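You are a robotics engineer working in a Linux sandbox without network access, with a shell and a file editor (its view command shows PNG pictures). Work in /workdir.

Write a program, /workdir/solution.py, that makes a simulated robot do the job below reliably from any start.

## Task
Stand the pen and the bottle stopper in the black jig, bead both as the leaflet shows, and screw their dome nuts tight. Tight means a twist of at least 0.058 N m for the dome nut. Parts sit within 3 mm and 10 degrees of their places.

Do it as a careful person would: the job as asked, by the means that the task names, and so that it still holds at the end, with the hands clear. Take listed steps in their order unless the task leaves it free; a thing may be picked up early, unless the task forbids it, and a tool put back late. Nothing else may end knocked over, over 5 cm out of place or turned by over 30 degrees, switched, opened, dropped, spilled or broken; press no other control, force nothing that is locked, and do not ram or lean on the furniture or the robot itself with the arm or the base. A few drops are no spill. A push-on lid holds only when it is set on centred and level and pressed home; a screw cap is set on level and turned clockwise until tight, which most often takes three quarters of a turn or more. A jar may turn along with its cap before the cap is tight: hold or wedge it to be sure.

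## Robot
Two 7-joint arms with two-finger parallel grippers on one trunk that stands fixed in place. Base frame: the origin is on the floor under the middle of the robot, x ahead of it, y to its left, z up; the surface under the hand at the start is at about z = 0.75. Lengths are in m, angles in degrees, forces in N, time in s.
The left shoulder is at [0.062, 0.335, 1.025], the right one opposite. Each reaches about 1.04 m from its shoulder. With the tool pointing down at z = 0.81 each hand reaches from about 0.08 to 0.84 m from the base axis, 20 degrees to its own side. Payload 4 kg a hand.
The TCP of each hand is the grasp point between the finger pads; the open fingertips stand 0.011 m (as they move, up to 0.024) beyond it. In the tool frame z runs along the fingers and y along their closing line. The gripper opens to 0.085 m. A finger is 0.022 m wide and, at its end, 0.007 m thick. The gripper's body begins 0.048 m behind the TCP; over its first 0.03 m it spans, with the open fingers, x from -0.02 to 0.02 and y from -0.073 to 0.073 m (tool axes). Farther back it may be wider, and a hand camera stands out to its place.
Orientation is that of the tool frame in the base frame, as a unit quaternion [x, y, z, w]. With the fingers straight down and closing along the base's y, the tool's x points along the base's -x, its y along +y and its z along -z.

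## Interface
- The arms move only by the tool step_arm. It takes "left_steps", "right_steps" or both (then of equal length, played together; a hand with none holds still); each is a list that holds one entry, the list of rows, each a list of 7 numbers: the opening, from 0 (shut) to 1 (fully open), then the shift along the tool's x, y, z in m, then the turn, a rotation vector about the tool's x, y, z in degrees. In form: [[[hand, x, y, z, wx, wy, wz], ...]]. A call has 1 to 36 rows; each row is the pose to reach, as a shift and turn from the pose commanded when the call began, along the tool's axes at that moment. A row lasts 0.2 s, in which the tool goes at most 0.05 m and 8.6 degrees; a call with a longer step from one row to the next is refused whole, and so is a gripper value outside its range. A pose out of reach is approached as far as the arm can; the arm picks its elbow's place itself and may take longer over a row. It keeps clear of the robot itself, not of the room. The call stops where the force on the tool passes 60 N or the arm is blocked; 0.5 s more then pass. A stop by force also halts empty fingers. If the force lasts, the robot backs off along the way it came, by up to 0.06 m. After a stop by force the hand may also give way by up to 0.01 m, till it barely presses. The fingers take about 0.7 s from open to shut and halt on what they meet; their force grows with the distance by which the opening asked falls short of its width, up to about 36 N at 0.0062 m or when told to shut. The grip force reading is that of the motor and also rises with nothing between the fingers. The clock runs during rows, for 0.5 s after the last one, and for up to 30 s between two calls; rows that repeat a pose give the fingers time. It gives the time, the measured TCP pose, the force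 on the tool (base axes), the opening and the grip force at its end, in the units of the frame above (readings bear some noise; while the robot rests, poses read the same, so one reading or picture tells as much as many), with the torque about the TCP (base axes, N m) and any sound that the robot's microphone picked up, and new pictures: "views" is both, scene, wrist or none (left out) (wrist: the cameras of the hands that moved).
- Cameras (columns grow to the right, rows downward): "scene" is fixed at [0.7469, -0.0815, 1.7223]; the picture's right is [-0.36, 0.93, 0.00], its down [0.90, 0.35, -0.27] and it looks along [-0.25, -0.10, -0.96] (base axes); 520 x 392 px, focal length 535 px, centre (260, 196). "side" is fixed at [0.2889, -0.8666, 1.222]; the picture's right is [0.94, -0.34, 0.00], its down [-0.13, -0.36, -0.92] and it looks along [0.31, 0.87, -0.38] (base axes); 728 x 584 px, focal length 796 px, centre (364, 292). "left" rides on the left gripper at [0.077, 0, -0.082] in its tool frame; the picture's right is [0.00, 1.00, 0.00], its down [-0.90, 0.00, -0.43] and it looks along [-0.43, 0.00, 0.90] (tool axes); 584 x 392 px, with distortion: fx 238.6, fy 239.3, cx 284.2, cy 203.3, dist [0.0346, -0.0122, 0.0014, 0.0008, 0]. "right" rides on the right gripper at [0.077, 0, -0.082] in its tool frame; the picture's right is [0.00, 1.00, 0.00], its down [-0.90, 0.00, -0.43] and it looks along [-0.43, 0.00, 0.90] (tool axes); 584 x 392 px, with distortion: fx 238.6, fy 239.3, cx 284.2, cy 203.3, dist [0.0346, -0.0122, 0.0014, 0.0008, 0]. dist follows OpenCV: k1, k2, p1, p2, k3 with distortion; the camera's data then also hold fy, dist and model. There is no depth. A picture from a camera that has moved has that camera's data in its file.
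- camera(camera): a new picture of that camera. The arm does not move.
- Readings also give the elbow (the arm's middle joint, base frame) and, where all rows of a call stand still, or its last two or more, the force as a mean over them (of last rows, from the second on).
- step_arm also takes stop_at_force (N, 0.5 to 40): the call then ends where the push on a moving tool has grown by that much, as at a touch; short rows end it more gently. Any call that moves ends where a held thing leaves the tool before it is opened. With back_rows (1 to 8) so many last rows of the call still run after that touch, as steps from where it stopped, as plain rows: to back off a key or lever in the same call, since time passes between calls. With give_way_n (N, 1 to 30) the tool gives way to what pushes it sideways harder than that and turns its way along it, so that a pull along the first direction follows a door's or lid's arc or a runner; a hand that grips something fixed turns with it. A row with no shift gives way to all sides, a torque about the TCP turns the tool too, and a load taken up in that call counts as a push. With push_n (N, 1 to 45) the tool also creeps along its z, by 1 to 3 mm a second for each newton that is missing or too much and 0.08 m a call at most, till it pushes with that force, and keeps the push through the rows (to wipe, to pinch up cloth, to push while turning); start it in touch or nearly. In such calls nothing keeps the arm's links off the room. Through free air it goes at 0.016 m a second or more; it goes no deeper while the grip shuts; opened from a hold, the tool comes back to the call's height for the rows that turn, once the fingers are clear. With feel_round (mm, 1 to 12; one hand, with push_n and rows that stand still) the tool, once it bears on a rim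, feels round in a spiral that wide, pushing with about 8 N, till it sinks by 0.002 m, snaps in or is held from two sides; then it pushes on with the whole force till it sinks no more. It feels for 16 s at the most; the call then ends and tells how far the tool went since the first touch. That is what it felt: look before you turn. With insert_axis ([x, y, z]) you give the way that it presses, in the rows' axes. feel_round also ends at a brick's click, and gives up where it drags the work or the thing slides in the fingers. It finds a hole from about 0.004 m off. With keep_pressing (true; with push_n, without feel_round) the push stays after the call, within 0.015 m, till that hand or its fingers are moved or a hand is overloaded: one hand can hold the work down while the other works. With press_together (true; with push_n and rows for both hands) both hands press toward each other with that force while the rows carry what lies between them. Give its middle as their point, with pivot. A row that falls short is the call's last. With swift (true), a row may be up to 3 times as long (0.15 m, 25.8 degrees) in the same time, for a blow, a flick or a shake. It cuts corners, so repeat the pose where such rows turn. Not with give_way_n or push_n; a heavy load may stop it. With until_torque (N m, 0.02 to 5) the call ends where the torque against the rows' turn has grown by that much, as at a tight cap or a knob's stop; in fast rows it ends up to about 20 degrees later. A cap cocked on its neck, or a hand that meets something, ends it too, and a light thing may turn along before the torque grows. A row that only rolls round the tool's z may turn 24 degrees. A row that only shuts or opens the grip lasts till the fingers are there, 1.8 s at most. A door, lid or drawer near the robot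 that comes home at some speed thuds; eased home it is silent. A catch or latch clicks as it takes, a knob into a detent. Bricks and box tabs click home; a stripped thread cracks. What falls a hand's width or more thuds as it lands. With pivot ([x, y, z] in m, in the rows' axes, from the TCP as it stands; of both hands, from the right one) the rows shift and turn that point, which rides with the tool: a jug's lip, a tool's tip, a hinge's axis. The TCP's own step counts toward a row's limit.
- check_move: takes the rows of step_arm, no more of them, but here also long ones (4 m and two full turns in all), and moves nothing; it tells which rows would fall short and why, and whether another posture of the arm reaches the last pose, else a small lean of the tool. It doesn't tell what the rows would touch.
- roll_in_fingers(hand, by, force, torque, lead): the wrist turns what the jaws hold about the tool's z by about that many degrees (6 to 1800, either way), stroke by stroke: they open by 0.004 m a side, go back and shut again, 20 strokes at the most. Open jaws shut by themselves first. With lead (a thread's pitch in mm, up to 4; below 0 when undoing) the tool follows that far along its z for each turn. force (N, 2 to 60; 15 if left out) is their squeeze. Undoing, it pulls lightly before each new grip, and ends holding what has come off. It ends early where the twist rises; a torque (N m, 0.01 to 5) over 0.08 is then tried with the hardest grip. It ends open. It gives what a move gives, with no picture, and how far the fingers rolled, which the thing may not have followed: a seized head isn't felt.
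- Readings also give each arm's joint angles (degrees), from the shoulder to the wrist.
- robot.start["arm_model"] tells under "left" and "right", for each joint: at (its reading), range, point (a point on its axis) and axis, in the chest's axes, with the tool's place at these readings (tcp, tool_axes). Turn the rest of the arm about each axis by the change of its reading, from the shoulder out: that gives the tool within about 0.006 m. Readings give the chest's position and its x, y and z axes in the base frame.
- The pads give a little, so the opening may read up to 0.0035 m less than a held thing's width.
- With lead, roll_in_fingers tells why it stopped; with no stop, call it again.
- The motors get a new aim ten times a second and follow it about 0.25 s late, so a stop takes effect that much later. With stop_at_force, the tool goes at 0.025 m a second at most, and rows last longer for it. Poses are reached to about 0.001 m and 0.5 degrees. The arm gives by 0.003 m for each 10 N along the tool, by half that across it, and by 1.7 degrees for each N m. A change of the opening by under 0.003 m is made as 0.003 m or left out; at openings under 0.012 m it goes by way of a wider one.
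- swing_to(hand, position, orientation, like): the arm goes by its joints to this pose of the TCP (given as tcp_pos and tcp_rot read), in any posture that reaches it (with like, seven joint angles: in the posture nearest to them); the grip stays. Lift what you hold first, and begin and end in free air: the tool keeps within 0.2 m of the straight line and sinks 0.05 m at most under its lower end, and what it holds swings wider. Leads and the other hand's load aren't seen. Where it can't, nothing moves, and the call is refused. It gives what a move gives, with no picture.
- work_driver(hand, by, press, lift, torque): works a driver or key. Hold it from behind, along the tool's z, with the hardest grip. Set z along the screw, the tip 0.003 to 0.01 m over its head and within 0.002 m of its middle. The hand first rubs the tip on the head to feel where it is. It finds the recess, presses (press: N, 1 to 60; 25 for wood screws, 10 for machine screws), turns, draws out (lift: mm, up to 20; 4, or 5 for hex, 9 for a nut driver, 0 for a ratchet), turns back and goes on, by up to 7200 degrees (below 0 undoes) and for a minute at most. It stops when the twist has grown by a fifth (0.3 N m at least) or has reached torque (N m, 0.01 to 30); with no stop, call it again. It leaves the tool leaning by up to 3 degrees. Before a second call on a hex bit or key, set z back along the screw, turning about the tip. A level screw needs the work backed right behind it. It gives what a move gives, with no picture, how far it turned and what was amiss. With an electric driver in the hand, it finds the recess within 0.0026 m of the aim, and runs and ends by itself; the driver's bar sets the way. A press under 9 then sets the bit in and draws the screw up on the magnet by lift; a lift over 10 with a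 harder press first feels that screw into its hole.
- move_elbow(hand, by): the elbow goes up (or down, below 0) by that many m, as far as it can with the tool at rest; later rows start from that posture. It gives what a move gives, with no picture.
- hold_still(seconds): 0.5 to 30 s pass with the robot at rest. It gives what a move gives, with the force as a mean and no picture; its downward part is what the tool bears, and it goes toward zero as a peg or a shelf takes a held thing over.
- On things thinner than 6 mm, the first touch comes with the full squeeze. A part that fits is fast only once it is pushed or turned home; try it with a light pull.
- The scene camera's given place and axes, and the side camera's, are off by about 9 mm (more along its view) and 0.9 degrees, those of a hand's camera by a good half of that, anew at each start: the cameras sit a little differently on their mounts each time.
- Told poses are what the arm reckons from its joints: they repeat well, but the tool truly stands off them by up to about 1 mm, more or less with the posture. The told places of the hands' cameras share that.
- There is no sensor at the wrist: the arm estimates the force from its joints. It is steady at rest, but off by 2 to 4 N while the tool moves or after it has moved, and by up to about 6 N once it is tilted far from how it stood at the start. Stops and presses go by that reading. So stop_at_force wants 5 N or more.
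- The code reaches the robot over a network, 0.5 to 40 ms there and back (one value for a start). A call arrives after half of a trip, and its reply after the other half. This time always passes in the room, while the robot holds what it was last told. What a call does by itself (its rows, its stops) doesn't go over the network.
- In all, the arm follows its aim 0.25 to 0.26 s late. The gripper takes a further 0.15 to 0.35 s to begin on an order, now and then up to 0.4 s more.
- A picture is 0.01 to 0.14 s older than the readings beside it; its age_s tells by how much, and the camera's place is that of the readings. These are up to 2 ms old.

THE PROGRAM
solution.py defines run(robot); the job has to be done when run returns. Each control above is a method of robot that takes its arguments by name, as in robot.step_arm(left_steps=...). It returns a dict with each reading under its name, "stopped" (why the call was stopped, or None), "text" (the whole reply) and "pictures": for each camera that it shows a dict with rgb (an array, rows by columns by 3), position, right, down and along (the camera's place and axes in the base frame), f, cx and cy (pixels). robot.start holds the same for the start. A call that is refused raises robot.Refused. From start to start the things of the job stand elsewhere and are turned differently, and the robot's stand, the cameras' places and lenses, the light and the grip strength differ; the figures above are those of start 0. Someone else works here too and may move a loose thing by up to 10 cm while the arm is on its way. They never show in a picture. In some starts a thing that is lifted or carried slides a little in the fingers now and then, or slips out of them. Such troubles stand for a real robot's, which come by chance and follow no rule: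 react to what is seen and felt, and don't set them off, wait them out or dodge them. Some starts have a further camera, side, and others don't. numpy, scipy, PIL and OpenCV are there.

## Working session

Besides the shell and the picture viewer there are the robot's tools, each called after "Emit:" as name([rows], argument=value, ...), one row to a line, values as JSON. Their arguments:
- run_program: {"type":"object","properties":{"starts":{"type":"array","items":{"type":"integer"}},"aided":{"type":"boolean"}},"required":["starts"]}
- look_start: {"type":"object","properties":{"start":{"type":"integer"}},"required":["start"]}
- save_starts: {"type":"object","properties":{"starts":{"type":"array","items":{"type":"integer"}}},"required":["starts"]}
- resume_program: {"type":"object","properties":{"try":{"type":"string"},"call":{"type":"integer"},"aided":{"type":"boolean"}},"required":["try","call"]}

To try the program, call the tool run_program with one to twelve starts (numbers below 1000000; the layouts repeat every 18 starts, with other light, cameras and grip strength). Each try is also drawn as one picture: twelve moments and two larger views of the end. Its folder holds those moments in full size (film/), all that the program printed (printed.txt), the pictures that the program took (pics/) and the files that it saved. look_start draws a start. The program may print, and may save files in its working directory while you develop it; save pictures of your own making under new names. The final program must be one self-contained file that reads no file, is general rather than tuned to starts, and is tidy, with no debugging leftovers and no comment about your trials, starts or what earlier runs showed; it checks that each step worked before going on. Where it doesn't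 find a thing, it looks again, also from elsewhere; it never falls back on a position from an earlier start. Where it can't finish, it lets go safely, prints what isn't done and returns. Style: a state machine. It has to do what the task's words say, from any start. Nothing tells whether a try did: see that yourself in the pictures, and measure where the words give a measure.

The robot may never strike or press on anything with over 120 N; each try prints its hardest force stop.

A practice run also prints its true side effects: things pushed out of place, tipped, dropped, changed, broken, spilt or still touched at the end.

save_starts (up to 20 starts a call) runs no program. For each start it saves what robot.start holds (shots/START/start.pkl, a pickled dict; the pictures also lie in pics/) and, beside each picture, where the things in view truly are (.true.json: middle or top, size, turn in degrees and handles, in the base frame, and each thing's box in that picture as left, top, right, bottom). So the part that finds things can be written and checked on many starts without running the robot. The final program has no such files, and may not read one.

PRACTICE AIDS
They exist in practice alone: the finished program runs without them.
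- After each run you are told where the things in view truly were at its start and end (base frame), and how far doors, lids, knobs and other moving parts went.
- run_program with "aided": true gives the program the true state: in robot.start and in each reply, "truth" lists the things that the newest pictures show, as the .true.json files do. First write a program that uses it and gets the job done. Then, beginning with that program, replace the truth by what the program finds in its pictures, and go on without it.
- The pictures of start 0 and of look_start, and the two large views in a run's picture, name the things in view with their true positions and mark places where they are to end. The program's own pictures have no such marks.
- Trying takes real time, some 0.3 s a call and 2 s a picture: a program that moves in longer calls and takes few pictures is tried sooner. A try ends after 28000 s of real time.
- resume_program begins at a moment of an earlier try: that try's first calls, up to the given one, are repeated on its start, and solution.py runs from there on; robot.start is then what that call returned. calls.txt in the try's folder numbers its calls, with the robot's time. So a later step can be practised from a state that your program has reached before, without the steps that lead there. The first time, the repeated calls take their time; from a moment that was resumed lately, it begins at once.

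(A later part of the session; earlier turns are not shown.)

```bash
cd /workdir && cat src/a_base.py src/b_arm.py
```

```text
"""Stand the pen and the bottle stopper in the jig, bead them as the leaflet shows and screw on their dome nuts."""
from collections import Counter
from contextlib import suppress
from copy import copy
from dataclasses import dataclass, field, replace
from enum import Enum
from functools import cached_property
from itertools import product

import cv2
import numpy as np
from scipy import ndimage
from scipy.optimize import least_squares
from scipy.spatial.transform import Rotation

MM = 0.001
EX, EY, EZ = np.eye(3)

# ---------------------------------------------------------------- the job and the shapes of its things

TABLE = 0.750                 # height of the table top
MAT = TABLE + 0.026           # height of the mat in the tray
TRAY = (0.110, 0.250)         # half the tray's depth and width
PLATE = (0.030, 0.075)        # half the depth and width of the jig's plate
PLATE_TOP = MAT + 0.010
RESTED = MAT + 0.018          # height of the axis of a pen or stopper that lies on its rests
CRUISE = MAT + 0.222          # at this height a hand and its load clear all that stands in the jig

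LEAFLET = {"pen": ("pink", "gold", "white", "gold", "purple", "silver", "nut"),
           "stopper": ("silver", "teal", "gold", "blue", "gold", "yellow", "nut")}
TIGHT = 0.075                 # twist asked for at a dome nut, N m
PITCH = 0.7                   # of the rods' thread, mm


@dataclass(frozen=True)
class Shape:
    """A solid of revolution, made of convex pieces; each is a row of (place along the axis, radius) in mm."""
    pieces: tuple
    bore: float = 0.0         # radius of its hole
    capped: bool = False      # the hole is open at the foot alone

    @property
    def length(self):
        return self.pieces[-1][-1][0] * MM

    @property
    def width(self):
        return 2 * max(r for piece in self.pieces for _, r in piece) * MM


ROUND = Shape((tuple((7.5 + s, np.sqrt(9.4 ** 2 - s * s)) for s in np.linspace(-7.5, 7.5, 11)),), 2.3)
FACETED = Shape((((0, 5.3), (4, 8.3), (10, 8.3), (14, 5.3)),), 2.3)
SPACER = Shape((((0, 6), (1, 6.9), (7, 6.9), (8, 6)),), 2.3)
NUT = Shape((((0, 7.5), (9.5, 7.5), (12, 7), (14.5, 5.5), (16.3, 3.2), (17, 0.5)),), 2.4, True)
PEN = Shape((((0, 1), (14, 5.5)), ((14, 5.5), (79, 5.5)), ((79, 5.5), (85, 5.5)), ((85, 2), (160, 2))))
STOPPER = Shape((((0, 2), (25, 9.5)), ((25, 9.5), (44, 9.5)), ((44, 12.5), (57, 12.5)), ((57, 2), (132, 2))))
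SHAPES = {"pink": ROUND, "teal": ROUND, "purple": ROUND, "yellow": ROUND, "white": FACETED, "blue": FACETED,
          "gold": SPACER, "silver": SPACER, "nut": NUT, "pen": PEN, "stopper": STOPPER}
BEADS = [kind for kind in SHAPES if kind not in LEAFLET]
# The colour of each part against that of the mat: the logarithms of brightness, red over green and blue over green.
TINTS = {"pink": (-0.14, 0.61, 0.39), "teal": (-0.27, -0.84, 0.15), "purple": (-0.23, 0.37, 0.93),
         "yellow": (-0.10, 0.08, -0.95), "white": (0.38, -0.08, 0.10), "blue": (-0.22, -0.38, 0.69),
         "gold": (-0.24, 0.14, -0.70), "silver": (0.05, -0.05, 0.08), "nut": (0.09, -0.03, 0.06),
         "pen": (0.25, 0.30, 0.33), "stopper": (-0.80, -0.05, 0.06)}


@dataclass(frozen=True)
class Socket:
    """How a pen or stopper is taken and how it stands in the jig."""
    side: float       # the socket's place along the plate
    radius: float
    bore: float
    top: float        # height of the socket's rim
    foot: float       # height of the standing part's point
    seat: float       # height at which the first bead rests
    grasp: float      # distance from the point to the foremost edge of the fingers
    bite: float       # how far the fingers reach under the lying part's axis
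    rests: tuple      # distances from the point to the rests on which the part lies at first
    squeeze: float    # the opening asked for to hold the standing part against turning


SOCKETS = {
    "pen": Socket(0.042, 0.014, 0.0056, MAT + 0.054, MAT + 0.010, MAT + 0.095, 0.0365, 0.010, (0.025, 0.073), 0.0),
    "stopper": Socket(-0.042, 0.018, 0.010, MAT + 0.0595, MAT + 0.014, MAT + 0.071, 0.0485, 0.013, (0.036, 0.103), 0.021),
}
HOLD = MAT + 0.074            # height at which a standing part is held against turning

# ---------------------------------------------------------------- geometry


def unit(v):
    v = np.asarray(v, float)
    return v / np.linalg.norm(v)


def flat(v):
    return np.array([v[0], v[1], 0.0])


def at(point, height):
    return np.array([point[0], point[1], height])


def turn(axis, degrees):
    x, y, z = unit(axis)
    cross = np.array([[0, -z, y], [z, 0, -x], [-y, x, 0]])
    angle = np.radians(degrees)
    return np.eye(3) + np.sin(angle) * cross + (1 - np.cos(angle)) * cross @ cross


def rotvec(matrix):
    return Rotation.from_matrix(matrix).as_rotvec(degrees=True)


def bearing(v):
    return np.degrees(np.arctan2(v[1], v[0]))


def angle_between(a, b):
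    return np.degrees(np.arccos(np.clip(unit(a) @ unit(b), -1, 1)))


def align(a, b):
    """The least turn that takes direction a to direction b."""
    return turn(np.cross(a, b + np.array([1e-9, 2e-9, 4e-9])), angle_between(a, b))


def lean(heading, tilt):
    """Tool axes with the fingers down, tilted forward along the heading, and the camera on the far side."""
    return turn(EZ, heading) @ turn(EY, -tilt) @ np.diag([1.0, -1.0, -1.0])


@dataclass(frozen=True)
class Pose:
    p: np.ndarray
    R: np.ndarray

    @staticmethod
    def putting(point, place, R):
        """The pose with these axes that brings a point of the tool frame to a place."""
        return Pose(place - R @ point, R)

    def world(self, points):
        return np.asarray(points) @ self.R.T + self.p

    def local(self, points):
        return (np.asarray(points) - self.p) @ self.R

    def moved(self, shift):
        return Pose(self.p + shift, self.R)

    def raised_to(self, height):
        return Pose(at(self.p, height), self.R)

    def gap_to(self, other):
        """The distance and the angle to another pose."""
        return np.linalg.norm(other.p - self.p), np.linalg.norm(rotvec(self.R.T @ other.R))

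    def near(self, other, distance, degrees):
        return np.all(np.less(self.gap_to(other), (distance, degrees)))

    def towards(self, other, step, degrees=8.0):
        """Evenly spaced poses from this one, left out, to the other."""
        twist = rotvec(self.R.T @ other.R)
        count = int(np.ceil(max(np.linalg.norm(other.p - self.p) / step, np.linalg.norm(twist) / degrees, 1e-6)))
        return [Pose(self.p + (other.p - self.p) * k / count,
                     self.R @ Rotation.from_rotvec(twist * k / count, degrees=True).as_matrix())
                for k in range(1, count + 1)]


def trace(poses, step, degrees=8.0):
    return [pose for a, b in zip(poses, poses[1:]) for pose in a.towards(b, step, degrees)]


# ---------------------------------------------------------------- the arms

STROKE = 0.085                # the gripper's full opening
PAD = 0.011                   # half a finger's width
FINGERTIP = 0.0237            # how far the nearly shut fingers reach beyond the TCP
CORNER = np.array([-PAD, 0, FINGERTIP])  # the lowest edge of the fingers of a hand that leans forward


def hand_balls(opening):
    """Balls (x, y, z, radius) in the tool frame that stand for the hand."""
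    w = opening / 2
    half = [(x, w + 0.004, z, 0.005) for x in (-0.007, 0.007) for z in (0.019, 0.008, -0.004, -0.014)]
    half += [(x, w + 0.012, z, 0.009) for x in (-0.006, 0.006) for z in (-0.005, -0.022)]
    half += [(x, y, z, 0.012) for x in (-0.006, 0.006)
             for y, z in ((w + 0.022, -0.030), (0.044 + w / 2, -0.046), (0.050 + w / 3, -0.060), (0.056, -0.074))]
    half += [(0.011, 0.012 + w / 2, -0.052, 0.010), (-0.011, 0.012 + w / 2, -0.052, 0.010),
             (0, 0.016, -0.092, 0.030), (0.060, 0.025, -0.160, 0.025)]
    middle = [(0, 0, z, 0.044) for z in (-0.12, -0.16, -0.20, -0.25, -0.30)]
    middle += [(0.085, 0, -0.098, 0.027), (0.055, 0, -0.110, 0.015), (-0.050, 0, -0.120, 0.028)]
    return np.array(half + [(x, -y, z, r) for x, y, z, r in half] + middle)


class Chain:
    """Kinematics of one arm."""

    def __init__(self, start, name):
        model = start["arm_model"][name]
        axes, origin = np.array(start["chest axes"], float).T, np.array(start["chest position"], float)
        self.side = 1 if name == "left" else -1
        self.given, self.limits = np.array(model["at"], float), np.array(model["range"], float)
        self.points = np.array(model["point"]) @ axes.T + origin
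        self.axes = np.array([unit(axes @ a) for a in model["axis"]])
        self.tool = Pose(axes @ model["tcp"] + origin, axes @ np.array(model["tool_axes"]).T)
        self.upright, points, directions = self.forward(np.zeros(7))
        self.signs = np.sign(directions.sum(1))
        self.shoulder = points[1]
        self.links = np.diff([points[1, 2], points[3, 2], points[5, 2], self.upright.p[2]])

    def forward(self, joints):
        R, t, points, axes = np.eye(3), np.zeros(3), [], []
        for point, axis, angle in zip(self.points, self.axes, joints - self.given):
            points.append(R @ point + t)
            axes.append(R @ axis)
            M = turn(axis, angle)
            t, R = t + R @ (point - M @ point), R @ M
        return Pose(R @ self.tool.p + t, R @ self.tool.R), np.array(points), np.array(axes)

    def follow(self, pose, joints):
        """The joints with which the arm comes to a nearby pose, or None."""
        for _ in range(12):
            now, points, axes = self.forward(joints)
            error = np.r_[pose.p - now.p, np.radians(rotvec(pose.R @ now.R.T))]
            if np.abs(error).max() < 5e-4:
                return joints
            J = np.vstack([np.cross(axes, now.p - points).T, axes.T])
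            joints = joints + np.degrees(J.T @ np.linalg.solve(J @ J.T + 1e-5 * np.eye(6), error))
        return None

    def drawn_in(self, joints, distance):
        """The joints with the wrist, bent as before, so much farther back and up."""
        for _ in range(4):
            _, points, axes = self.forward(joints)
            J = np.cross(axes[:4], points[5] - points[:4]).T
            way = unit([-np.clip(10 * (points[5, 0] - 0.3), 0, 1.5), 0, 1]) * distance / 4
            joints = joints + np.r_[np.degrees(J.T @ np.linalg.solve(J @ J.T + 1e-3 * np.eye(3), way)), 0, 0, 0]
        return np.clip(joints, self.limits[:, 0] + 3, self.limits[:, 1] - 3)

    def wrist(self, pose):
        return pose.p - self.links[2] * pose.R[:, 2] - self.shoulder

    def slack(self, pose):
        """How far the wrist is from being too far from the shoulder, or too near it or the trunk."""
        wrist = self.wrist(pose)
        distance = np.linalg.norm(wrist)
        return min(self.links[0] + self.links[1] - 0.007 - distance, distance - 0.27, wrist[0] - 0.14)

    def posture(self, pose, swivel, flip):
        """Joints for a pose, with the elbow swivelled outward from upright and the wrist bent one way or the other."""
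        if self.slack(pose) < 0:
            return None
        wrist = self.wrist(pose)
        distance, line = np.linalg.norm(wrist), unit(wrist)
        along = (self.links[0] ** 2 - self.links[1] ** 2 + distance ** 2) / (2 * distance)
        out = turn(line, -self.side * swivel) @ unit(EZ - line * line[2])
        elbow = along * line + np.sqrt(self.links[0] ** 2 - along ** 2) * out
        joints = [bearing(elbow), angle_between(elbow, EZ)]
        M = turn(EZ, joints[0]) @ turn(EY, joints[1])
        forearm = M.T @ (wrist - elbow)
        joints += [bearing(forearm), angle_between(forearm, EZ)]
        W = (M @ turn(EZ, joints[2]) @ turn(EY, joints[3])).T @ pose.R @ self.upright.R.T
        joints += [bearing(flip * W[:, 2]), flip * angle_between(W[:, 2], EZ), bearing(flip * W[2] * [-1, 1, 1])]
        return self.follow(pose, np.array(joints) * self.signs)

    def swivel(self, joints):
        points = self.forward(joints)[1]
        line = unit(points[5] - points[1])
        up, elbow = unit(EZ - line * line[2]), points[3] - points[1]
        return -self.side * np.degrees(np.arctan2(elbow @ np.cross(line, up), elbow @ up))

    def margin(self, joints):
        """Degrees to spare before a joint's end, a straight wrist, or an elbow too far in or down."""
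        if joints is None:
            return -np.inf
        ends = np.minimum(joints - self.limits[:, 0], self.limits[:, 1] - joints)
        swivel = self.swivel(joints)
        return min(ends.min(), abs(joints[5]) - 5, swivel + 5, 85 - swivel)

    def course(self, joints, poses):
        """The joints along straight moves through the poses; None from where the arm can't follow."""
        for pose in trace([self.forward(joints)[0], *poses], 0.04):
            joints = None if joints is None else self.follow(pose, joints)
            yield joints

    def can_follow(self, joints, poses, margin):
        return all(self.margin(q) > margin for q in self.course(joints, poses))


class Trouble(Exception):
    """Something that keeps a step from being done."""


class Link:
    """The robot together with its latest readings."""

    def __init__(self, robot):
        self.robot, self.readings = robot, robot.start

    def call(self, control, **arguments):
        try:
            self.readings = getattr(self.robot, control)(**arguments)
        except self.robot.Refused as refusal:
            raise Trouble(f"{control} was refused: {refusal}") from refusal
        return self.readings

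    def picture(self, camera):
        return self.robot.camera(camera=camera)["pictures"][camera]


class Arm:
    """One arm with its gripper and camera."""

    MARGIN = 8.0

    def __init__(self, link, bench, name):
        self.link, self.bench, self.name, self.partner = link, bench, name, None
        self.chain = Chain(link.robot.start, name)
        self.opening = min(self.width, STROKE)
        picture = link.robot.start["pictures"][name]
        self.mount = Pose(camera_frame(picture, self.pose.p).local(picture["position"]), np.eye(3))
        self.home = Pose(at(self.chain.shoulder + [0.36, 0.065 * self.chain.side, 0], CRUISE + 0.05), lean(0, 20))

    def reading(self, key):
        return self.link.readings[f"{self.name}_{key}"]

    @property
    def pose(self):
        return Pose(np.array(self.reading("tcp_pos"), float), Rotation.from_quat(self.reading("tcp_rot")).as_matrix())

    @property
    def joints(self):
        return np.array(self.reading("joint angles"), float)

    @property
    def width(self):
        return self.reading("gripper_width")

    @property
    def waiting(self):
        return self.pose.near(self.home, 0.01, 5)

    def heading(self, place):
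        return bearing(place - self.chain.shoulder)

    def balls(self):
        """Centres and radii of balls that stand for the hand and the forearm."""
        hand, (elbow, wrist) = hand_balls(self.width), self.chain.forward(self.joints)[1][[3, 5]]
        return np.vstack([self.pose.world(hand[:, :3]), np.linspace(elbow, wrist, 7)]), np.r_[hand[:, 3], [0.05] * 7]

    def look(self, depth=np.inf):
        """A view that is blind where an arm, nearer than that depth, is in the way."""
        view = View(self.link.picture(self.name), self.mount, self.pose)
        eye = view.pose.p
        return view.covered(circle(centre, centre - eye, radius) for arm in (self, self.partner)
                            for centre, radius in zip(*arm.balls()) if np.linalg.norm(centre - eye) < depth)

    def play(self, rows, **options):
        """Run the rows; False if the arm was stopped."""
        rows = [[self.opening / STROKE, *map(float, row)] for row in rows]
        return not self.link.call("step_arm", **{f"{self.name}_steps": [rows]}, **options)["stopped"]

    def glide(self, poses, step, **options):
        """Go through the poses in straight lines; False if the arm was stopped on the way."""
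        ahead = trace([self.pose, *poses], step)
        while ahead:
            origin, rows = self.pose, []
            ahead[:1] = origin.towards(ahead[0], step + 0.002, 8.4)
            while ahead and len(rows) < 35 and (not rows or np.linalg.norm(rows[-1][3:]) < 165):
                pose = ahead.pop(0)
                rows.append(np.r_[origin.local(pose.p), rotvec(origin.R.T @ pose.R)])
            if not self.play(rows + rows[-1:], **options):
                return False
            if not self.pose.near(pose, 0.012, 4):
                raise Trouble(f"the {self.name} arm falls short of its aim")
        return True

    def move(self, *poses, step=0.045):
        if not self.glide(poses, step):
            raise Trouble(f"the {self.name} arm was stopped: {self.link.readings['stopped']}")

    def settle(self, *poses):
        """Move through the poses and take out what error is left at the last."""
        self.move(*poses, step=0.02)
        if not self.pose.near(poses[-1], 0.6 * MM, 1):
            self.move(poses[-1])

    def feel(self, pose, force=6):
        """Move gently towards the pose; True if something was touched on the way."""
        way = unit(pose.p - self.pose.p)
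        return not self.glide([pose], 0.002, stop_at_force=force) or (pose.p - self.pose.p) @ way > 1.2 * MM

    def grip(self, opening):
        self.opening = opening
        self.play([np.zeros(6)] * 2)
        return self.width

    def swing_ways(self, last):
        """Ways by the joints to a posture: drawn in more and more, with the wrist turned on the way, first or last."""
        first = self.joints
        for out, back in sorted(product((0, 0.08, 0.16), repeat=2), key=sum):
            a, b = self.chain.drawn_in(first, out), self.chain.drawn_in(last, back)
            if min(self.sweep_gap(first, a), self.sweep_gap(b, last)) > 0.01:
                for middle in ((a + b) / 2, np.r_[a[:4], b[4:]], np.r_[b[:4], a[4:]]):
                    if min(self.sweep_gap(a, middle), self.sweep_gap(middle, b)) > 0.04:
                        yield a, middle, b, last

    def swing(self, last):
        """Change to a posture with the hand kept clear; False if that can't be done."""
        for joints in next(self.swing_ways(last), ()):
            if np.abs(joints - self.joints).max() > 7:
                for like in np.linspace(self.joints, joints, 2 + int(np.abs(joints - self.joints).max() / 75))[1:]:
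                    self.swing_straight(like)
        return np.abs(last - self.joints).max() < 25 and self.pose.near(self.chain.forward(last)[0], 0.04, 10)

    def swing_straight(self, joints):
        pose, stopped = self.chain.forward(joints)[0], None
        with suppress(Trouble):
            stopped = self.link.call("swing_to", hand=self.name, position=pose.p.tolist(), like=joints.tolist(),
                                     orientation=Rotation.from_matrix(pose.R).as_quat().tolist())["stopped"]
        if stopped:
            raise Trouble(f"the {self.name} arm was stopped: {stopped}")

    def high(self, pose, height=CRUISE):
        """The pose lifted to a height, and drawn back as far as it takes to be within reach."""
        pose = pose.raised_to(max(height, pose.p[2]))
        back = -unit(flat(self.chain.wrist(pose)))
        for distance in np.arange(0, 0.25, 0.005):
            if self.chain.slack(pose.moved(back * distance)) > 0.002:
                return pose.moved(back * distance)
        return pose

    def postures(self, path):
        """Postures at the path's first pose from which the rest can be followed, the easiest first."""
        if min(map(self.chain.slack, path)) < 0:
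            return []
        found = []
        for swivel, flip in product((35, 50, 20, 65), (1, -1)):
            joints = self.chain.posture(path[0], swivel, flip)
            if self.chain.margin(joints) > self.MARGIN and self.chain.can_follow(joints, path[1:], self.MARGIN):
                margin = min(map(self.chain.margin, self.chain.course(joints, path[1:])))
                found.append((np.abs(joints - self.joints).max() / 10 - min(margin, 25), joints))
        return [joints for _, joints in sorted(found, key=lambda pair: pair[0])]

    def gap(self, poses):
        """The least gap between this hand, at these poses, and the bench or the other arm."""
        balls, (others, radii) = hand_balls(self.opening), self.partner.balls()
        gaps = [np.linalg.norm(pose.world(balls[:, :3])[:, None] - others, axis=2) - radii - balls[:, 3:] for pose in poses]
        return min(self.bench.clearance(poses, self.opening), np.min(gaps))

    def sweep_gap(self, first, last):
        return self.gap([self.chain.forward(joints)[0] for joints in np.linspace(first, last, 14)])

    def can_glide(self, lift, path):
        return (lift.gap_to(path[0])[1] < 140 and self.gap(trace([lift, path[0]], 0.03)) > 0.01
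                and self.chain.can_follow(self.joints, [lift, *path], self.MARGIN))

    def travel(self, route, onward=()):
        """Go through free air to the route's first pose and along it, in a posture fit for what follows as well."""
        path = [*route, *onward]
        for by_way_of_home in (False, True):
            if by_way_of_home:
                self.retire()
            lift = self.high(self.pose)
            if self.can_glide(lift, path):
                return self.move(lift, *route)
            self.rise()
            if any(self.swing(joints) for joints in self.postures(path)):
                return self.move(*route)
        raise Trouble(f"the {self.name} arm finds no way to its place")

    def rise(self):
        if self.pose.p[2] < CRUISE - 0.003:
            self.move(self.high(self.pose))

    def retire(self):
        """Go to the waiting place at the arm's own side."""
        if self.waiting:
            return
        if self.can_glide(self.high(self.pose), [self.home]):
            return self.move(self.high(self.pose), self.home)
        self.rise()
        if not any(self.swing(self.chain.posture(self.home, swivel, 1)) for swivel in (35, 50, 20)):
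            raise Trouble(f"the {self.name} arm can't get to its waiting place")


# ---------------------------------------------------------------- what is known of the bench


@dataclass(eq=False)
class Thing:
    """A part as it was seen: the middle of its foot or point, and the way its axis runs from there."""
    kind: str
    base: np.ndarray
    axis: np.ndarray = field(default_factory=lambda: EZ)
    score: float = 0.0

    @property
    def shape(self):
        return SHAPES[self.kind]

    @property
    def middle(self):
        return self.base + self.axis * self.shape.length / 2

    @property
    def upright(self):
        return self.axis[2] > 0.95

    def moved(self, shift):
        return replace(self, base=self.base + shift)

    def pivoted(self, centre, axis, degrees):
        R = turn(axis, degrees)
        return replace(self, base=centre + R @ (self.base - centre), axis=R @ self.axis)

    def inside(self, frame):
        """The same part, given in a frame."""
        return replace(self, base=frame.local(self.base), axis=self.axis @ frame.R)

    def outside(self, frame):
        return replace(self, base=frame.world(self.base), axis=frame.R @ self.axis)

    def balls(self):
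        """Balls (x, y, z, radius) along its axis."""
        return np.array([(*(self.base + self.axis * s * MM), r * MM) for piece in self.shape.pieces
                         for s, r in np.linspace(piece[0], piece[-1], 7)])

    def columns(self):
        """Upright cylinders (x, y, radius, top) that cover it."""
        if self.kind in BEADS:
            return [(*self.middle[:2], self.shape.width / 2, self.middle[2] + self.shape.width / 2)]
        return [(x, y, max(r, 0.005), z + r) for x, y, z, r in self.balls()]


@dataclass(eq=False)
class Post:
    """A socket of the jig and what stands in it."""
    name: str
    place: np.ndarray = None
    stands: bool = False
    beads: list = field(default_factory=list)
    tight: bool = False

    @property
    def socket(self):
        return SOCKETS[self.name]

    @property
    def tip(self):
        return self.socket.foot + SHAPES[self.name].length

    @property
    def seat(self):
        """Height at which the next bead comes to rest."""
        return self.socket.seat + sum(SHAPES[kind].length for kind in self.beads)

    @property
    def missing(self):
        """The parts that are still to be put here, in their order."""
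        return [self.name] * (not self.stands) + list(LEAFLET[self.name][len(self.beads):])

    def columns(self):
        columns = [(self.socket.radius, self.socket.top)]
        if self.stands:
            columns += [(SHAPES[self.name].width / 2 + MM, self.socket.seat), (0.004, self.tip)]
        if self.beads:
            columns += [(0.011, self.seat + 0.005)]
        return [(*self.place[:2], radius, top) for radius, top in columns]


class Bench:
    """The tray, the jig on it and the loose parts."""

    def __init__(self):
        self.tray = self.jig = None
        self.posts = {name: Post(name) for name in SOCKETS}
        self.loose = []
        self.rests = {}

    def set_jig(self, frame):
        self.jig = frame
        for post in self.posts.values():
            post.place = frame.world([0, post.socket.side, 0])

    def note_rests(self, thing):
        """A pen or stopper that lies level and high shows where its rests are."""
        if thing.kind not in self.rests and abs(thing.middle[2] - RESTED) < MM:
            across = np.cross(thing.axis, EZ) * thing.shape.width / 5
            self.rests[thing.kind] = [(*(thing.base + thing.axis * s + across * k)[:2], 0.005, RESTED + 0.003)
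                                      for s, k in product(SOCKETS[thing.kind].rests, range(-2, 3))]

    def ground(self, points):
        """Height of the plate, the mat or the table under the points."""
        def over(frame, half):
            return (np.abs(frame.local(points)[..., :2]) < half).all(-1)
        return np.select([over(self.jig, PLATE), over(self.tray, TRAY)], [PLATE_TOP, MAT], TABLE)

    def columns(self, without=()):
        """Upright cylinders (x, y, radius, top) that cover all that stands about."""
        columns = [column for thing in [*self.posts.values(), *self.loose] if thing not in without
                   for column in thing.columns()]
        return columns + [column for rest in self.rests.values() for column in rest]

    def clearance(self, poses, opening, without=(), load=None):
        """The least gap between a hand at these poses, with its load, and what stands about.

        The fingertips and the load may touch down.
        """
        balls = np.vstack([hand_balls(opening), load.balls()]) if load else hand_balls(opening)
        centres = np.concatenate([pose.world(balls[:, :3]) for pose in poses])
        radii, soft = np.tile(balls[:, 3], len(poses)), np.tile(balls[:, 2] > -0.025, len(poses))
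        if self.jig is None:
            return (centres[:, 2] - radii).min() - MAT - 0.07
        backdrop = TRAY[0] + np.minimum(0.41 * (centres[:, 2] - TABLE), 0.085) - self.tray.local(centres)[:, 0]
        ground = centres[:, 2] - self.ground(centres) + 0.02 * soft
        x, y, radius, top = np.array(self.columns(without)).reshape(-1, 4, 1).swapaxes(0, 1)
        aside, above = np.hypot(centres[:, 0] - x, centres[:, 1] - y) - radius, centres[:, 2] - top
        gaps = np.hypot(np.maximum(aside, 0), np.maximum(above, 0)) + np.minimum(np.maximum(aside, above), 0)
        return (np.vstack([backdrop, ground, gaps]) - radii).min()
```

```bash
cd /workdir && cat src/c_vision.py
```

```text
# ---------------------------------------------------------------- pictures and outlines

DARK, ANY, BRIGHT = 1, 0, -1  # how the inside of an outline compares with what lies round it


def blur(image, sigma):
    return cv2.GaussianBlur(image, (0, 0), sigma)


def sample(image, pixels):
    """The image's values at these pixels; zero outside it."""
    grid = np.asarray(pixels, np.float32).reshape(-1, pixels.shape[-2], 2)
    return cv2.remap(image, grid, None, cv2.INTER_LINEAR).reshape(pixels.shape[:-1] + image.shape[2:])


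def camera_frame(picture, origin):
    axes = np.array([picture[key] for key in ("right", "down", "along")], float).T
    return Pose(origin, Rotation.from_matrix(axes).as_matrix())


class View:
    """A picture of a hand's camera, freed of distortion.

    The camera's mount is given in a frame at the TCP that has the camera's told axes.
    """

    def __init__(self, picture, mount, hand):
        self.told, self.mount, self.hand = camera_frame(picture, hand.p), mount, hand
        self.lens = np.array([[picture["f"], 0, picture["cx"]], [0, picture.get("fy", picture["f"]), picture["cy"]],
                              [0, 0, 1]], float)
        size = picture["rgb"].shape[1::-1]
        maps = cv2.initUndistortRectifyMap(self.lens, np.array(picture.get("dist", [0.0] * 5)), None, self.lens, size,
                                           cv2.CV_32FC1)
        self.colour = cv2.remap(picture["rgb"], *maps, cv2.INTER_CUBIC, borderMode=cv2.BORDER_REPLICATE).astype(np.float32)
        self.edges = self.all_edges = self.edge_field()
        self.blurred = {}
        self.free = np.ones(size[::-1], np.float32)

    def edge_field(self):
        """For each pixel: the strength of an edge by its doubled angle, and by the way in which it gets brighter."""
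        smooth = blur(np.sqrt(self.colour + 8), 0.6)
        gx, gy = cv2.Scharr(smooth, -1, 1, 0) / 32, cv2.Scharr(smooth, -1, 0, 1) / 32
        energy = (gx ** 2 + gy ** 2).sum(2) + 1e-9
        strength = np.log1p(energy / max(4 * np.median(energy), 0.03))
        either = np.dstack([(gx ** 2 - gy ** 2).sum(2), (2 * gx * gy).sum(2)]) * (strength / energy)[..., None]
        signed = np.dstack([gx.sum(2), gy.sum(2)]) * (strength / np.sqrt(3 * energy))[..., None]
        return np.dstack([either, signed]).astype(np.float32)

    def blurred_edges(self, sigma):
        if sigma not in self.blurred:
            self.blurred[sigma] = blur(self.edges, sigma) if sigma else self.edges
        return self.blurred[sigma]

    def covered(self, clouds):
        """The same view, blind where the bodies that these clouds of points span are in the way."""
        view = copy(self)
        view.free, view.blurred = self.free.copy(), {}
        for cloud in clouds:
            if self.homogeneous(cloud)[:, 2].min() > 0.02:
                hull = cv2.convexHull(np.int32(np.round(self.project(cloud))))
                cv2.fillConvexPoly(view.free, hull, 0)
                cv2.polylines(view.free, [hull], True, 0, 5)
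        view.edges = self.all_edges * view.free[..., None]
        return view

    def shifted(self, shift):
        view = copy(self)
        view.told = self.told.moved(shift)
        return view

    def from_hand(self):
        """The same view in the tool frame, with the fingers and what they hold in sight."""
        view = copy(self)
        view.told = Pose(np.zeros(3), self.hand.R.T @ self.told.R)
        view.edges, view.blurred = self.all_edges, {}
        return view

    @property
    def pose(self):
        return Pose(self.told.world(self.mount.p), self.told.R @ self.mount.R)

    def homogeneous(self, points):
        return self.pose.local(points) @ self.lens.T

    def project(self, points):
        h = self.homogeneous(points)
        return h[..., :2] / np.maximum(h[..., 2:], 0.01)

    def on_level(self, pixels, height):
        """Where the rays through these pixels come to that height."""
        pose = self.pose
        rays = np.insert(pixels, 2, 1, axis=-1) @ np.linalg.inv(self.lens).T @ pose.R.T
        return pose.p + rays * ((height - pose.p[2]) / rays[..., 2])[..., None]

    def scale(self, point):
        """The length that a pixel spans at this point."""
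        return max(self.homogeneous(point)[2], 0.01) / self.lens[0, 0]

    def shows(self, points):
        return sample(self.free, self.project(np.atleast_2d(points))) > 0.5

    def shows_well(self, spot):
        """Whether a bead at this spot would be seen whole, and from above."""
        return angle_between(self.pose.p - spot, EZ) < 50 and self.shows(circle(spot, EZ, 0.008)).all()


@dataclass
class Solid:
    """A convex body: points that span it, and rims on it. Its outline and each rim have a weight and a shade."""
    cloud: np.ndarray
    rims: list = field(default_factory=list)
    weight: float = 1.0
    shade: int = ANY


UNIT_CIRCLE = np.array([turn(EZ, angle) @ EX for angle in range(0, 360, 10)])


def circle(centre, axis, radius):
    return centre + radius * UNIT_CIRCLE @ align(EZ, unit(axis)).T


def rectangle(frame, half, height):
    return frame.world([[x * half[0], y * half[1], height] for x, y in ((1, 1), (-1, 1), (-1, -1), (1, -1))])


def revolved(view, shape, base, axis):
    """A shape's pieces as solids, the nearest first."""
    eye, ring, solids = (view.pose.p - base) @ axis, circle(0, axis, MM), []
    for piece in sorted(shape.pieces, key=lambda piece: abs((piece[0][0] + piece[-1][0]) * MM / 2 - eye)):
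        rings = [base + axis * s * MM + ring * r for s, r in piece]
        solid = Solid(np.concatenate(rings))
        for end, way in ((0, -1), (-1, 1)):
            if way * (eye - piece[end][0] * MM) > 0:
                solid.rims.append((rings[end], 0.4, ANY))
                if shape.bore and (way < 0 or not shape.capped):
                    solid.rims.append((rings[end].mean(0) + ring * shape.bore, 2.0, DARK))
        solids.append(solid)
    return solids


def within(polygon, pixels, margin):
    """Which pixels lie so far inside a convex polygon."""
    sides = np.roll(polygon, -1, 0) - polygon
    inward = np.c_[-sides[:, 1], sides[:, 0]] / (np.linalg.norm(sides, axis=1)[:, None] + 1e-9)
    inward *= np.sign(((polygon.mean(0) - polygon) * inward).sum(1))[:, None]
    return (pixels @ inward.T - (polygon * inward).sum(1) > margin).all(1)


def outline(view, solids, spacing=1.5):
    """Points on the visible edges of solids that hide one another in their order, with weights for the edge field."""
    points, weights, hulls = [], [], []
    for solid in solids:
        pixels = view.project(solid.cloud)
        corners = cv2.convexHull(pixels.astype(np.float32), returnPoints=False)[:, 0]
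        for loop, weight, shade in [(solid.cloud[corners], solid.weight, solid.shade), *solid.rims]:
            loop = np.vstack([loop, loop[:1]])
            run = np.r_[0, np.cumsum(np.linalg.norm(np.diff(view.project(loop), axis=0), axis=1))]
            stations = np.linspace(0, run[-1], int(np.clip(run[-1] / spacing, 10, 300)), endpoint=False)
            spots = np.stack([np.interp(stations, run, loop[:, k]) for k in range(3)], 1)
            seen = view.project(spots)
            along = np.roll(seen, -1, 0) - np.roll(seen, 1, 0)
            out = np.c_[along[:, 1], -along[:, 0]] / (np.linalg.norm(along, axis=1)[:, None] + 1e-9)
            x, y = (out * np.sign(((seen - seen.mean(0)) * out).sum())).T
            keep = np.full(len(spots), weight > 0)
            for hull in hulls:
                keep &= ~within(hull, seen, -0.5)
            points.append(spots[keep])
            either = shade == ANY
            weights.append(weight * np.c_[either * (x * x - y * y), either * 2 * x * y, shade * x, shade * y][keep])
        hulls.append(pixels[corners])
    return np.concatenate(points), np.concatenate(weights)


def fit(views, solids, ways, reach, spacing=1.5, cells=4000, refine=True):
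    """Move the solids along the ways, by up to the reach, till their outline lies best on the edges in the views.

    solids(view) gives the solids. A way is a direction, or a function that gives one for each point.
    The result is how far they moved along each way, and the mean strength of the edges under the outline.
    """
    traces, total, pixel = [], 1e-9, np.inf
    for view in views:
        points, weights = outline(view, solids(view), spacing)
        start = view.homogeneous(points)
        rates = [view.homogeneous(points + (way(points) if callable(way) else way)) - start for way in ways]
        traces.append((view, start.astype(np.float32), np.float32(rates).reshape(len(ways), -1), np.float32(weights)))
        total += np.linalg.norm(weights, axis=1).sum()
        pixel = min(pixel, view.scale(points.mean(0)))
    reach = np.broadcast_to(reach, len(ways)).astype(float)
    best, step = np.zeros(len(ways)), max(0.8 * pixel, (np.prod(2 * reach) / cells) ** (1 / len(ways)))
    while True:
        grid = best + np.array(list(product(*[np.arange(-n, n + 1) * step for n in np.round(reach / step)])))
        scores = np.zeros(len(grid))
        for (view, start, rates, weights), first in product(traces, range(0, len(grid), 1000)):
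            h = start + (np.float32(grid[first:first + 1000]) @ rates).reshape(-1, *start.shape)
            edges = sample(view.blurred_edges(round(0.4 * step / pixel)), h[..., :2] / np.maximum(h[..., 2:], 0.01))
            scores[first:first + 1000] += edges.reshape(len(h), -1) @ weights.ravel()
        best = grid[scores.argmax()]
        if step < 0.15 * pixel or not refine:
            return best, scores.max() / total
        step /= 2.2
        reach = np.full(len(ways), 2 * step)


def spin(centre, axis, arm):
    """A way to move: a small turn, measured by how far it takes a point at arm's length."""
    return lambda points: np.cross(axis, points - centre) / arm


# ---------------------------------------------------------------- finding the tray and the jig


def tray_solids(_, frame):
    return [Solid(rectangle(frame, TRAY, MAT - 0.001), [(rectangle(frame, np.subtract(TRAY, 0.006), MAT), 0.5, DARK)])]


def column_cloud(x, y, radius, top, bottom=MAT):
    return np.vstack([circle(np.array([x, y, z]), EZ, radius) for z in (top, bottom)])


def stack_solids(view, post, axis=EZ):
    """The beads of a standing part and what shows of its body above the socket."""
    socket, solids = post.socket, []
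    point, height, sunk = at(post.place, socket.foot), socket.seat - socket.foot, (socket.top - socket.foot) / MM
    for kind in post.beads:
        if kind != "nut":
            solids = revolved(view, replace(SHAPES[kind], bore=0), point + axis * height, axis) + solids
            height += SHAPES[kind].length
    body = Shape(tuple(((max(a, sunk), r), end) for (a, r), end in SHAPES[post.name].pieces[:-1] if end[0] > sunk))
    return solids + revolved(view, body, point, axis)


def jig_solids(view, frame, posts):
    """What stands in the jig, its sockets and its plate."""
    posts = [replace(post, place=frame.world([0, post.socket.side, 0])) for post in posts]
    solids = []
    for post in sorted(posts, key=lambda post: np.linalg.norm(post.place - view.pose.p)):
        socket, top = post.socket, at(post.place, post.socket.top)
        rims = [(circle(top, EZ, socket.radius), 0.25, ANY)]
        if post.stands:
            solids += stack_solids(view, post)
        else:
            rims.append((circle(top, EZ, socket.bore), 3.0, DARK))
        solids.append(Solid(column_cloud(*top[:2], socket.radius, socket.top, PLATE_TOP), rims, 0.5))
    return solids + [Solid(np.vstack([rectangle(frame, PLATE, MAT), rectangle(frame, PLATE, PLATE_TOP)]), shade=DARK)]


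def refine_frame(views, solids, frame, reach, arm):
    """Shift and turn a flat frame till the solids that it carries fit the views."""
    for reach in (reach, 0.002):
        (x, y, swing), score = fit(views, lambda view: solids(view, frame), [EX, EY, spin(frame.p, EZ, arm)], reach, 3)
        frame = Pose(frame.p + [x, y, 0], turn(EZ, np.degrees(swing / arm)) @ frame.R)
    return frame, score


def search_frame(view, solids, middle, reach, headings, arm):
    """The place and heading, within reach of the middle, at which the solids fit the view best."""
    found = []
    for heading in headings:
        frame = Pose(flat(middle), turn(EZ, heading))
        shift, score = fit([view], lambda view: solids(view, frame), [EX, EY], reach, 8, refine=False)
        found.append((score, frame.moved([*shift, 0])))
    found.sort(key=lambda pair: -pair[0])
    return max((refine_frame([view], solids, frame, 0.012, arm) for _, frame in found[:4]), key=lambda pair: pair[1])


def find_tray(view):
    return search_frame(view, tray_solids, view.on_level(view.lens[:2, 2], MAT), 0.25, range(-40, 41, 4), TRAY[1])


def find_jig(views, bench, anywhere=False):
    """The jig, near its last place or anywhere on the tray."""
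    def solids(view, frame):
        return jig_solids(view, frame, bench.posts.values())

    if anywhere:
        return search_frame(views[0], solids, bench.tray.p, (0.11, 0.2), range(0, 360, 10), PLATE[1])
    return refine_frame(views, solids, bench.jig, 0.006, PLATE[1])


# ---------------------------------------------------------------- finding loose parts


def part_solids(view, thing):
    solids = revolved(view, thing.shape, thing.base, thing.axis)
    if thing.shape.capped:
        # Of a chrome dome among light things little shows but the room that it mirrors.
        glint = thing.base + thing.axis * (thing.shape.length - thing.shape.width / 2) + EZ * 0.0027
        solids[0].weight = 0.4
        solids[0].rims.append((circle(glint, view.pose.p - glint, 0.0054), 1.0, BRIGHT))
    if thing.kind in LEAFLET:
        # The barrel shows better than the chrome at its ends.
        for solid in solids:
            solid.weight = 1.0 if np.linalg.norm(solid.cloud.mean(0) - barrel(thing)) < MM else 0.5
    return solids


def barrel(thing):
    """The middle of the coloured piece of a pen or stopper."""
    (first, _), (last, _) = thing.shape.pieces[1]
    return thing.base + thing.axis * (first + last) / 2 * MM


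def level_grid(frame, half, height, step):
    x, y = np.meshgrid(np.arange(-half[0], half[0], step), np.arange(-half[1], half[1], step))
    return frame.world(np.stack([x, y, np.full_like(x, height)], -1))


def mat_colour(view, tray):
    spots = level_grid(tray, np.subtract(TRAY, 0.01), MAT, 0.008).reshape(-1, 3)
    spots = spots[view.shows(spots)]
    return np.median(sample(view.colour, view.project(spots)), 0) if len(spots) else np.full(3, 150.0)


def tint(colour, mat):
    red, green, blue = np.moveaxis(np.log((np.maximum(colour, 0) + 8) / (mat + 8)), -1, 0)
    return np.stack([(red + green + blue) / 3, red - green, blue - green], -1)


def bead_tint(view, thing, mat):
    facing = view.pose.p - thing.middle
    spots = np.vstack([circle(thing.middle, facing, share * thing.shape.width / 2) for share in (0.5, 0.65, 0.8)])
    return tint(np.median(sample(view.colour, view.project(spots)), 0), mat)


def tint_error(seen, kind):
    return np.linalg.norm((seen - TINTS[kind]) * (0.4, 1, 1), axis=-1) / (0.2 + 0.25 * np.linalg.norm(TINTS[kind][1:]))


def resting(kind, middle, ground, axis):
    shape = SHAPES[kind]
    height = shape.length / 2 if axis[2] else shape.width / 2
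    return Thing(kind, at(middle, ground + height) - axis * shape.length / 2, axis)


def identify(view, spot, ground, mat, axes):
    """The bead or nut, with one of these axes, that best accounts for what shows at a spot; or None."""
    colour = bead_tint(view, resting("white", spot, ground, EZ), mat)
    found = []
    for kind, axis in product(BEADS, axes):
        if tint_error(colour, kind) < 3:
            thing = resting(kind, spot, ground, axis)
            shift, score = fit([view], lambda view: part_solids(view, thing), [EX, EY], 0.007)
            thing = thing.moved([*shift, 0])
            thing.score = score - 0.8 * tint_error(bead_tint(view, thing, mat), kind) ** 2
            found.append(thing)
    return max(found, key=lambda thing: thing.score, default=None)


def busy_spots(view, frame, half, height):
    """The places of an area round which a bead's worth of edges gathers, the busiest first."""
    grid = level_grid(frame, half, height, MM)
    strength = np.maximum(sample(np.linalg.norm(view.edges[..., :2], axis=2), view.project(grid)) - 0.7, 0)
    ringed = blur(strength, 5) - blur(strength, 12)
    peaks = (ringed == ndimage.maximum_filter(ringed, 17)) & (ringed > 0.08)
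    return [spot for spot in grid[peaks][np.argsort(-ringed[peaks])] if view.shows_well(spot)]


def find_beads(view, tray):
    """The beads and nuts that stand on the mat."""
    mat = mat_colour(view, tray)
    spots = busy_spots(view, tray, np.subtract(TRAY, 0.008), MAT + 0.008)[:40]
    things = [identify(view, spot, MAT, mat, [EZ]) for spot in spots]
    return [thing for thing in things if thing and thing.score > 1.3]


def find_lying(view, kind, tray):
    """A lying pen or stopper, found by the colour of its barrel and then by its outline; or None."""
    grid = level_grid(tray, np.add(TRAY, 0.06), RESTED, MM)
    pixels = view.project(grid)
    alike = (tint_error(tint(sample(view.colour, pixels), mat_colour(view, tray)), kind) < 0.9) & view.shows(grid)
    labels, count = ndimage.label(ndimage.binary_opening(alike, np.ones((4, 4))))
    (first, radius), (last, _) = SHAPES[kind].pieces[1]
    found = []
    for label in 1 + np.flatnonzero(np.abs(np.log(np.bincount(labels.ravel())[1:] / ((last - first) * 2 * radius))) < 0.9):
        for heading in range(0, 360, 10):
            thing = Thing(kind, np.zeros(3), turn(EZ, heading) @ EX)
            thing = thing.moved(grid[labels == label].mean(0) - barrel(thing))
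            shift, thing.score = fit([view], lambda view: part_solids(view, thing), [EX, EY], 0.012, 3, refine=False)
            found.append(thing.moved([*shift, 0]))
    found.sort(key=lambda thing: -thing.score)
    found = [refine_long([view], thing, [EX, EY], [EZ], 0.008) for thing in found[:4]]
    return max(found, key=lambda thing: thing.score, default=None)


def laid(views, thing):
    """A pen or stopper as two views show it: on its rests, or down on the mat."""
    guesses = (replace(thing, base=at(thing.base, height)) for height in (RESTED, MAT + thing.shape.width / 2))
    return max((refine_long(views, guess, [EX, EY], [EZ], 0.009) for guess in guesses), key=lambda thing: thing.score)


def refine_long(views, thing, directions, axes, reach):
    """Shift a pen or stopper along the directions and turn it about the axes till it fits the views."""
    for reach in (reach, 0.002):
        pivot, arm = barrel(thing), 0.06
        ways = [*directions, *(spin(pivot, axis, arm) for axis in axes)]
        shifts, score = fit(views, lambda view: part_solids(view, thing), ways, reach, 2, 8000)
        for axis, shift in zip(axes, shifts[len(directions):]):
            thing = thing.pivoted(pivot, axis, np.degrees(shift / arm))
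        thing = replace(thing.moved(shifts[:len(directions)] @ directions), score=score)
    return thing


# ---------------------------------------------------------------- the hand's camera, what it holds, and the rods

SIGHTING = 0.035              # the opening at which a camera is set right by its own fingers


def finger_solids(_):
    """The fingers in the tool frame; their near sides show a light strip beside the black pad."""
    def face(x, inner, outer):
        return np.array([[x, SIGHTING / 2 + y, z] for y, z in
                         ((inner, -0.0145), (inner, 0.0194), (outer, 0.0194), (outer, -0.0145))])

    body, strip, pad = np.vstack([face(PAD, 0, 0.0068), face(-PAD, 0, 0.0068)]), face(PAD, 0.0017, 0.0068), face(PAD, 0, 0.0017)
    return [Solid(body * side, [(strip * side, 0.7, BRIGHT), (pad * side, 0.7, DARK)]) for side in ((1, 1, 1), (1, -1, 1))]


def calibrate(views, tray):
    """How a camera truly sits: so that the fingers show where they are, and each bead at one place in all views.

    Also gives how many sightings of beads agree with it.
    """
    def seat(x):
        for view in views:
            view.mount = Pose(place + x[:3] * MM, Rotation.from_rotvec(x[3:] / 10, degrees=True).as_matrix())

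    def scatter():
        places = np.array([view.on_level(seen, heights) for view, seen in zip(views, pixels)])
        return (places[1:] - places[0])[..., :2] / MM

    def errors(x):
        seat(x)
        fingers = views[0].from_hand().pose.world(fingers_seen) @ sight / MM * (4, 4, 0.7)
        return np.r_[np.nan_to_num(scatter()).ravel() * 0.7, fingers, x / 30]

    place = views[0].mount.p
    seat(np.zeros(6))
    near = [view.from_hand() for view in views]
    line = unit(-near[0].pose.p)
    sight = np.array([np.cross(EY, line), EY, line]).T
    shift, _ = fit(near, finger_solids, sight.T, (0.013, 0.013, 0.028), cells=12000)
    fingers_seen = near[0].pose.local(sight @ shift)
    x = np.r_[-sight @ shift @ near[0].pose.R / MM, 0, 0, 0]
    seat(x)
    for tolerance in (2.0, 0.4):
        sights = [[thing for thing in find_beads(view, tray) if thing.kind != "nut"] for view in views]
        heights = np.array([MAT + thing.shape.length for thing in sights[0]])
        pixels = np.full((len(views), len(heights), 2), np.nan)
        for (i, view), (j, first) in product(enumerate(views), enumerate(sights[0])):
            for thing in sights[i]:
                if thing.kind == first.kind and np.linalg.norm(thing.base - first.base) < 0.024:
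                    pixels[i, j] = view.project(at(thing.base, heights[j]))
        x = least_squares(errors, x, loss="cauchy", f_scale=tolerance).x
        seat(x)
    return views[0].mount, np.sum(np.linalg.norm(scatter(), axis=-1) < 1.5)


def held_solids(view, thing):
    solids = revolved(view, thing.shape, thing.base, thing.axis)
    solids[0].rims = [(rim, 0.5 if shade else weight, ANY) for rim, weight, shade in solids[0].rims]
    return solids


def find_held(views, thing):
    """Where, in the tool frame, a bead or nut truly sits between the fingers."""
    views = [view.from_hand() for view in views]
    across, found = np.cross(EY, unit(thing.middle - views[0].pose.p)), []
    for tilt in range(-40, 41, 4):
        guess = thing.pivoted(thing.middle, EY, tilt)
        shift, score = fit(views, lambda view: held_solids(view, guess), [across, EY], (0.008, 0.001))
        found.append(replace(guess.moved(shift @ [across, EY]), score=score - (tilt / 60) ** 2))
    return max(found, key=lambda thing: thing.score)


def registered(view, bench):
    """The view, shifted so that the jig shows where it is known to be; and how well the jig shows."""
    ways = view.pose.R.T[:2]
    shift, score = fit([view], lambda view: jig_solids(view, bench.jig, bench.posts.values()), ways, 0.005)
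    return view.shifted(-shift @ ways), score


def top_solids(view, post, axis):
    """The nut of a standing part or, while there is none, its bare rod with the glint on its tip."""
    point, length = at(post.place, post.socket.foot), SHAPES[post.name].length
    if "nut" in post.beads:
        return part_solids(view, Thing("nut", point + axis * (length - 0.004), axis))
    tip, rod = point + axis * (length - 0.001), Shape(((((post.seat - point[2]) / MM, 2), (length / MM, 2)),))
    return [Solid(circle(tip, view.pose.p - tip, 0.002), weight=3.0, shade=BRIGHT), *revolved(view, rod, point, axis)]


def find_post(views, post):
    """A standing part as it truly leans in its socket. One view alone doesn't show a lean towards it."""
    point, length = at(post.place, post.socket.foot), SHAPES[post.name].length
    line = unit(flat(point - views[0].pose.p))
    leans = np.array([np.cross(EZ, line), line])[:len(views)]
    ways = [EZ, *(spin(point, np.cross(EZ, way), length) for way in leans)]
    shifts, score = fit(views, lambda view: top_solids(view, post, EZ) + stack_solids(view, post), ways,
                        [0.003] + [0.006] * len(leans))
    axis = unit(shifts[1:] @ leans + EZ * length)
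    shift, _ = fit(views, lambda view: top_solids(view, post, axis), leans, 0.0012)
    return Thing(post.name, point + shift @ leans, axis, score)


def proudness(view, part):
    """How far a standing part's collar shows above its place."""
    collar = Shape(part.shape.pieces[2:3])
    return fit([view], lambda view: revolved(view, collar, part.base + EZ * 0.005, part.axis), [EZ], 0.008)[0][0] + 0.005
```

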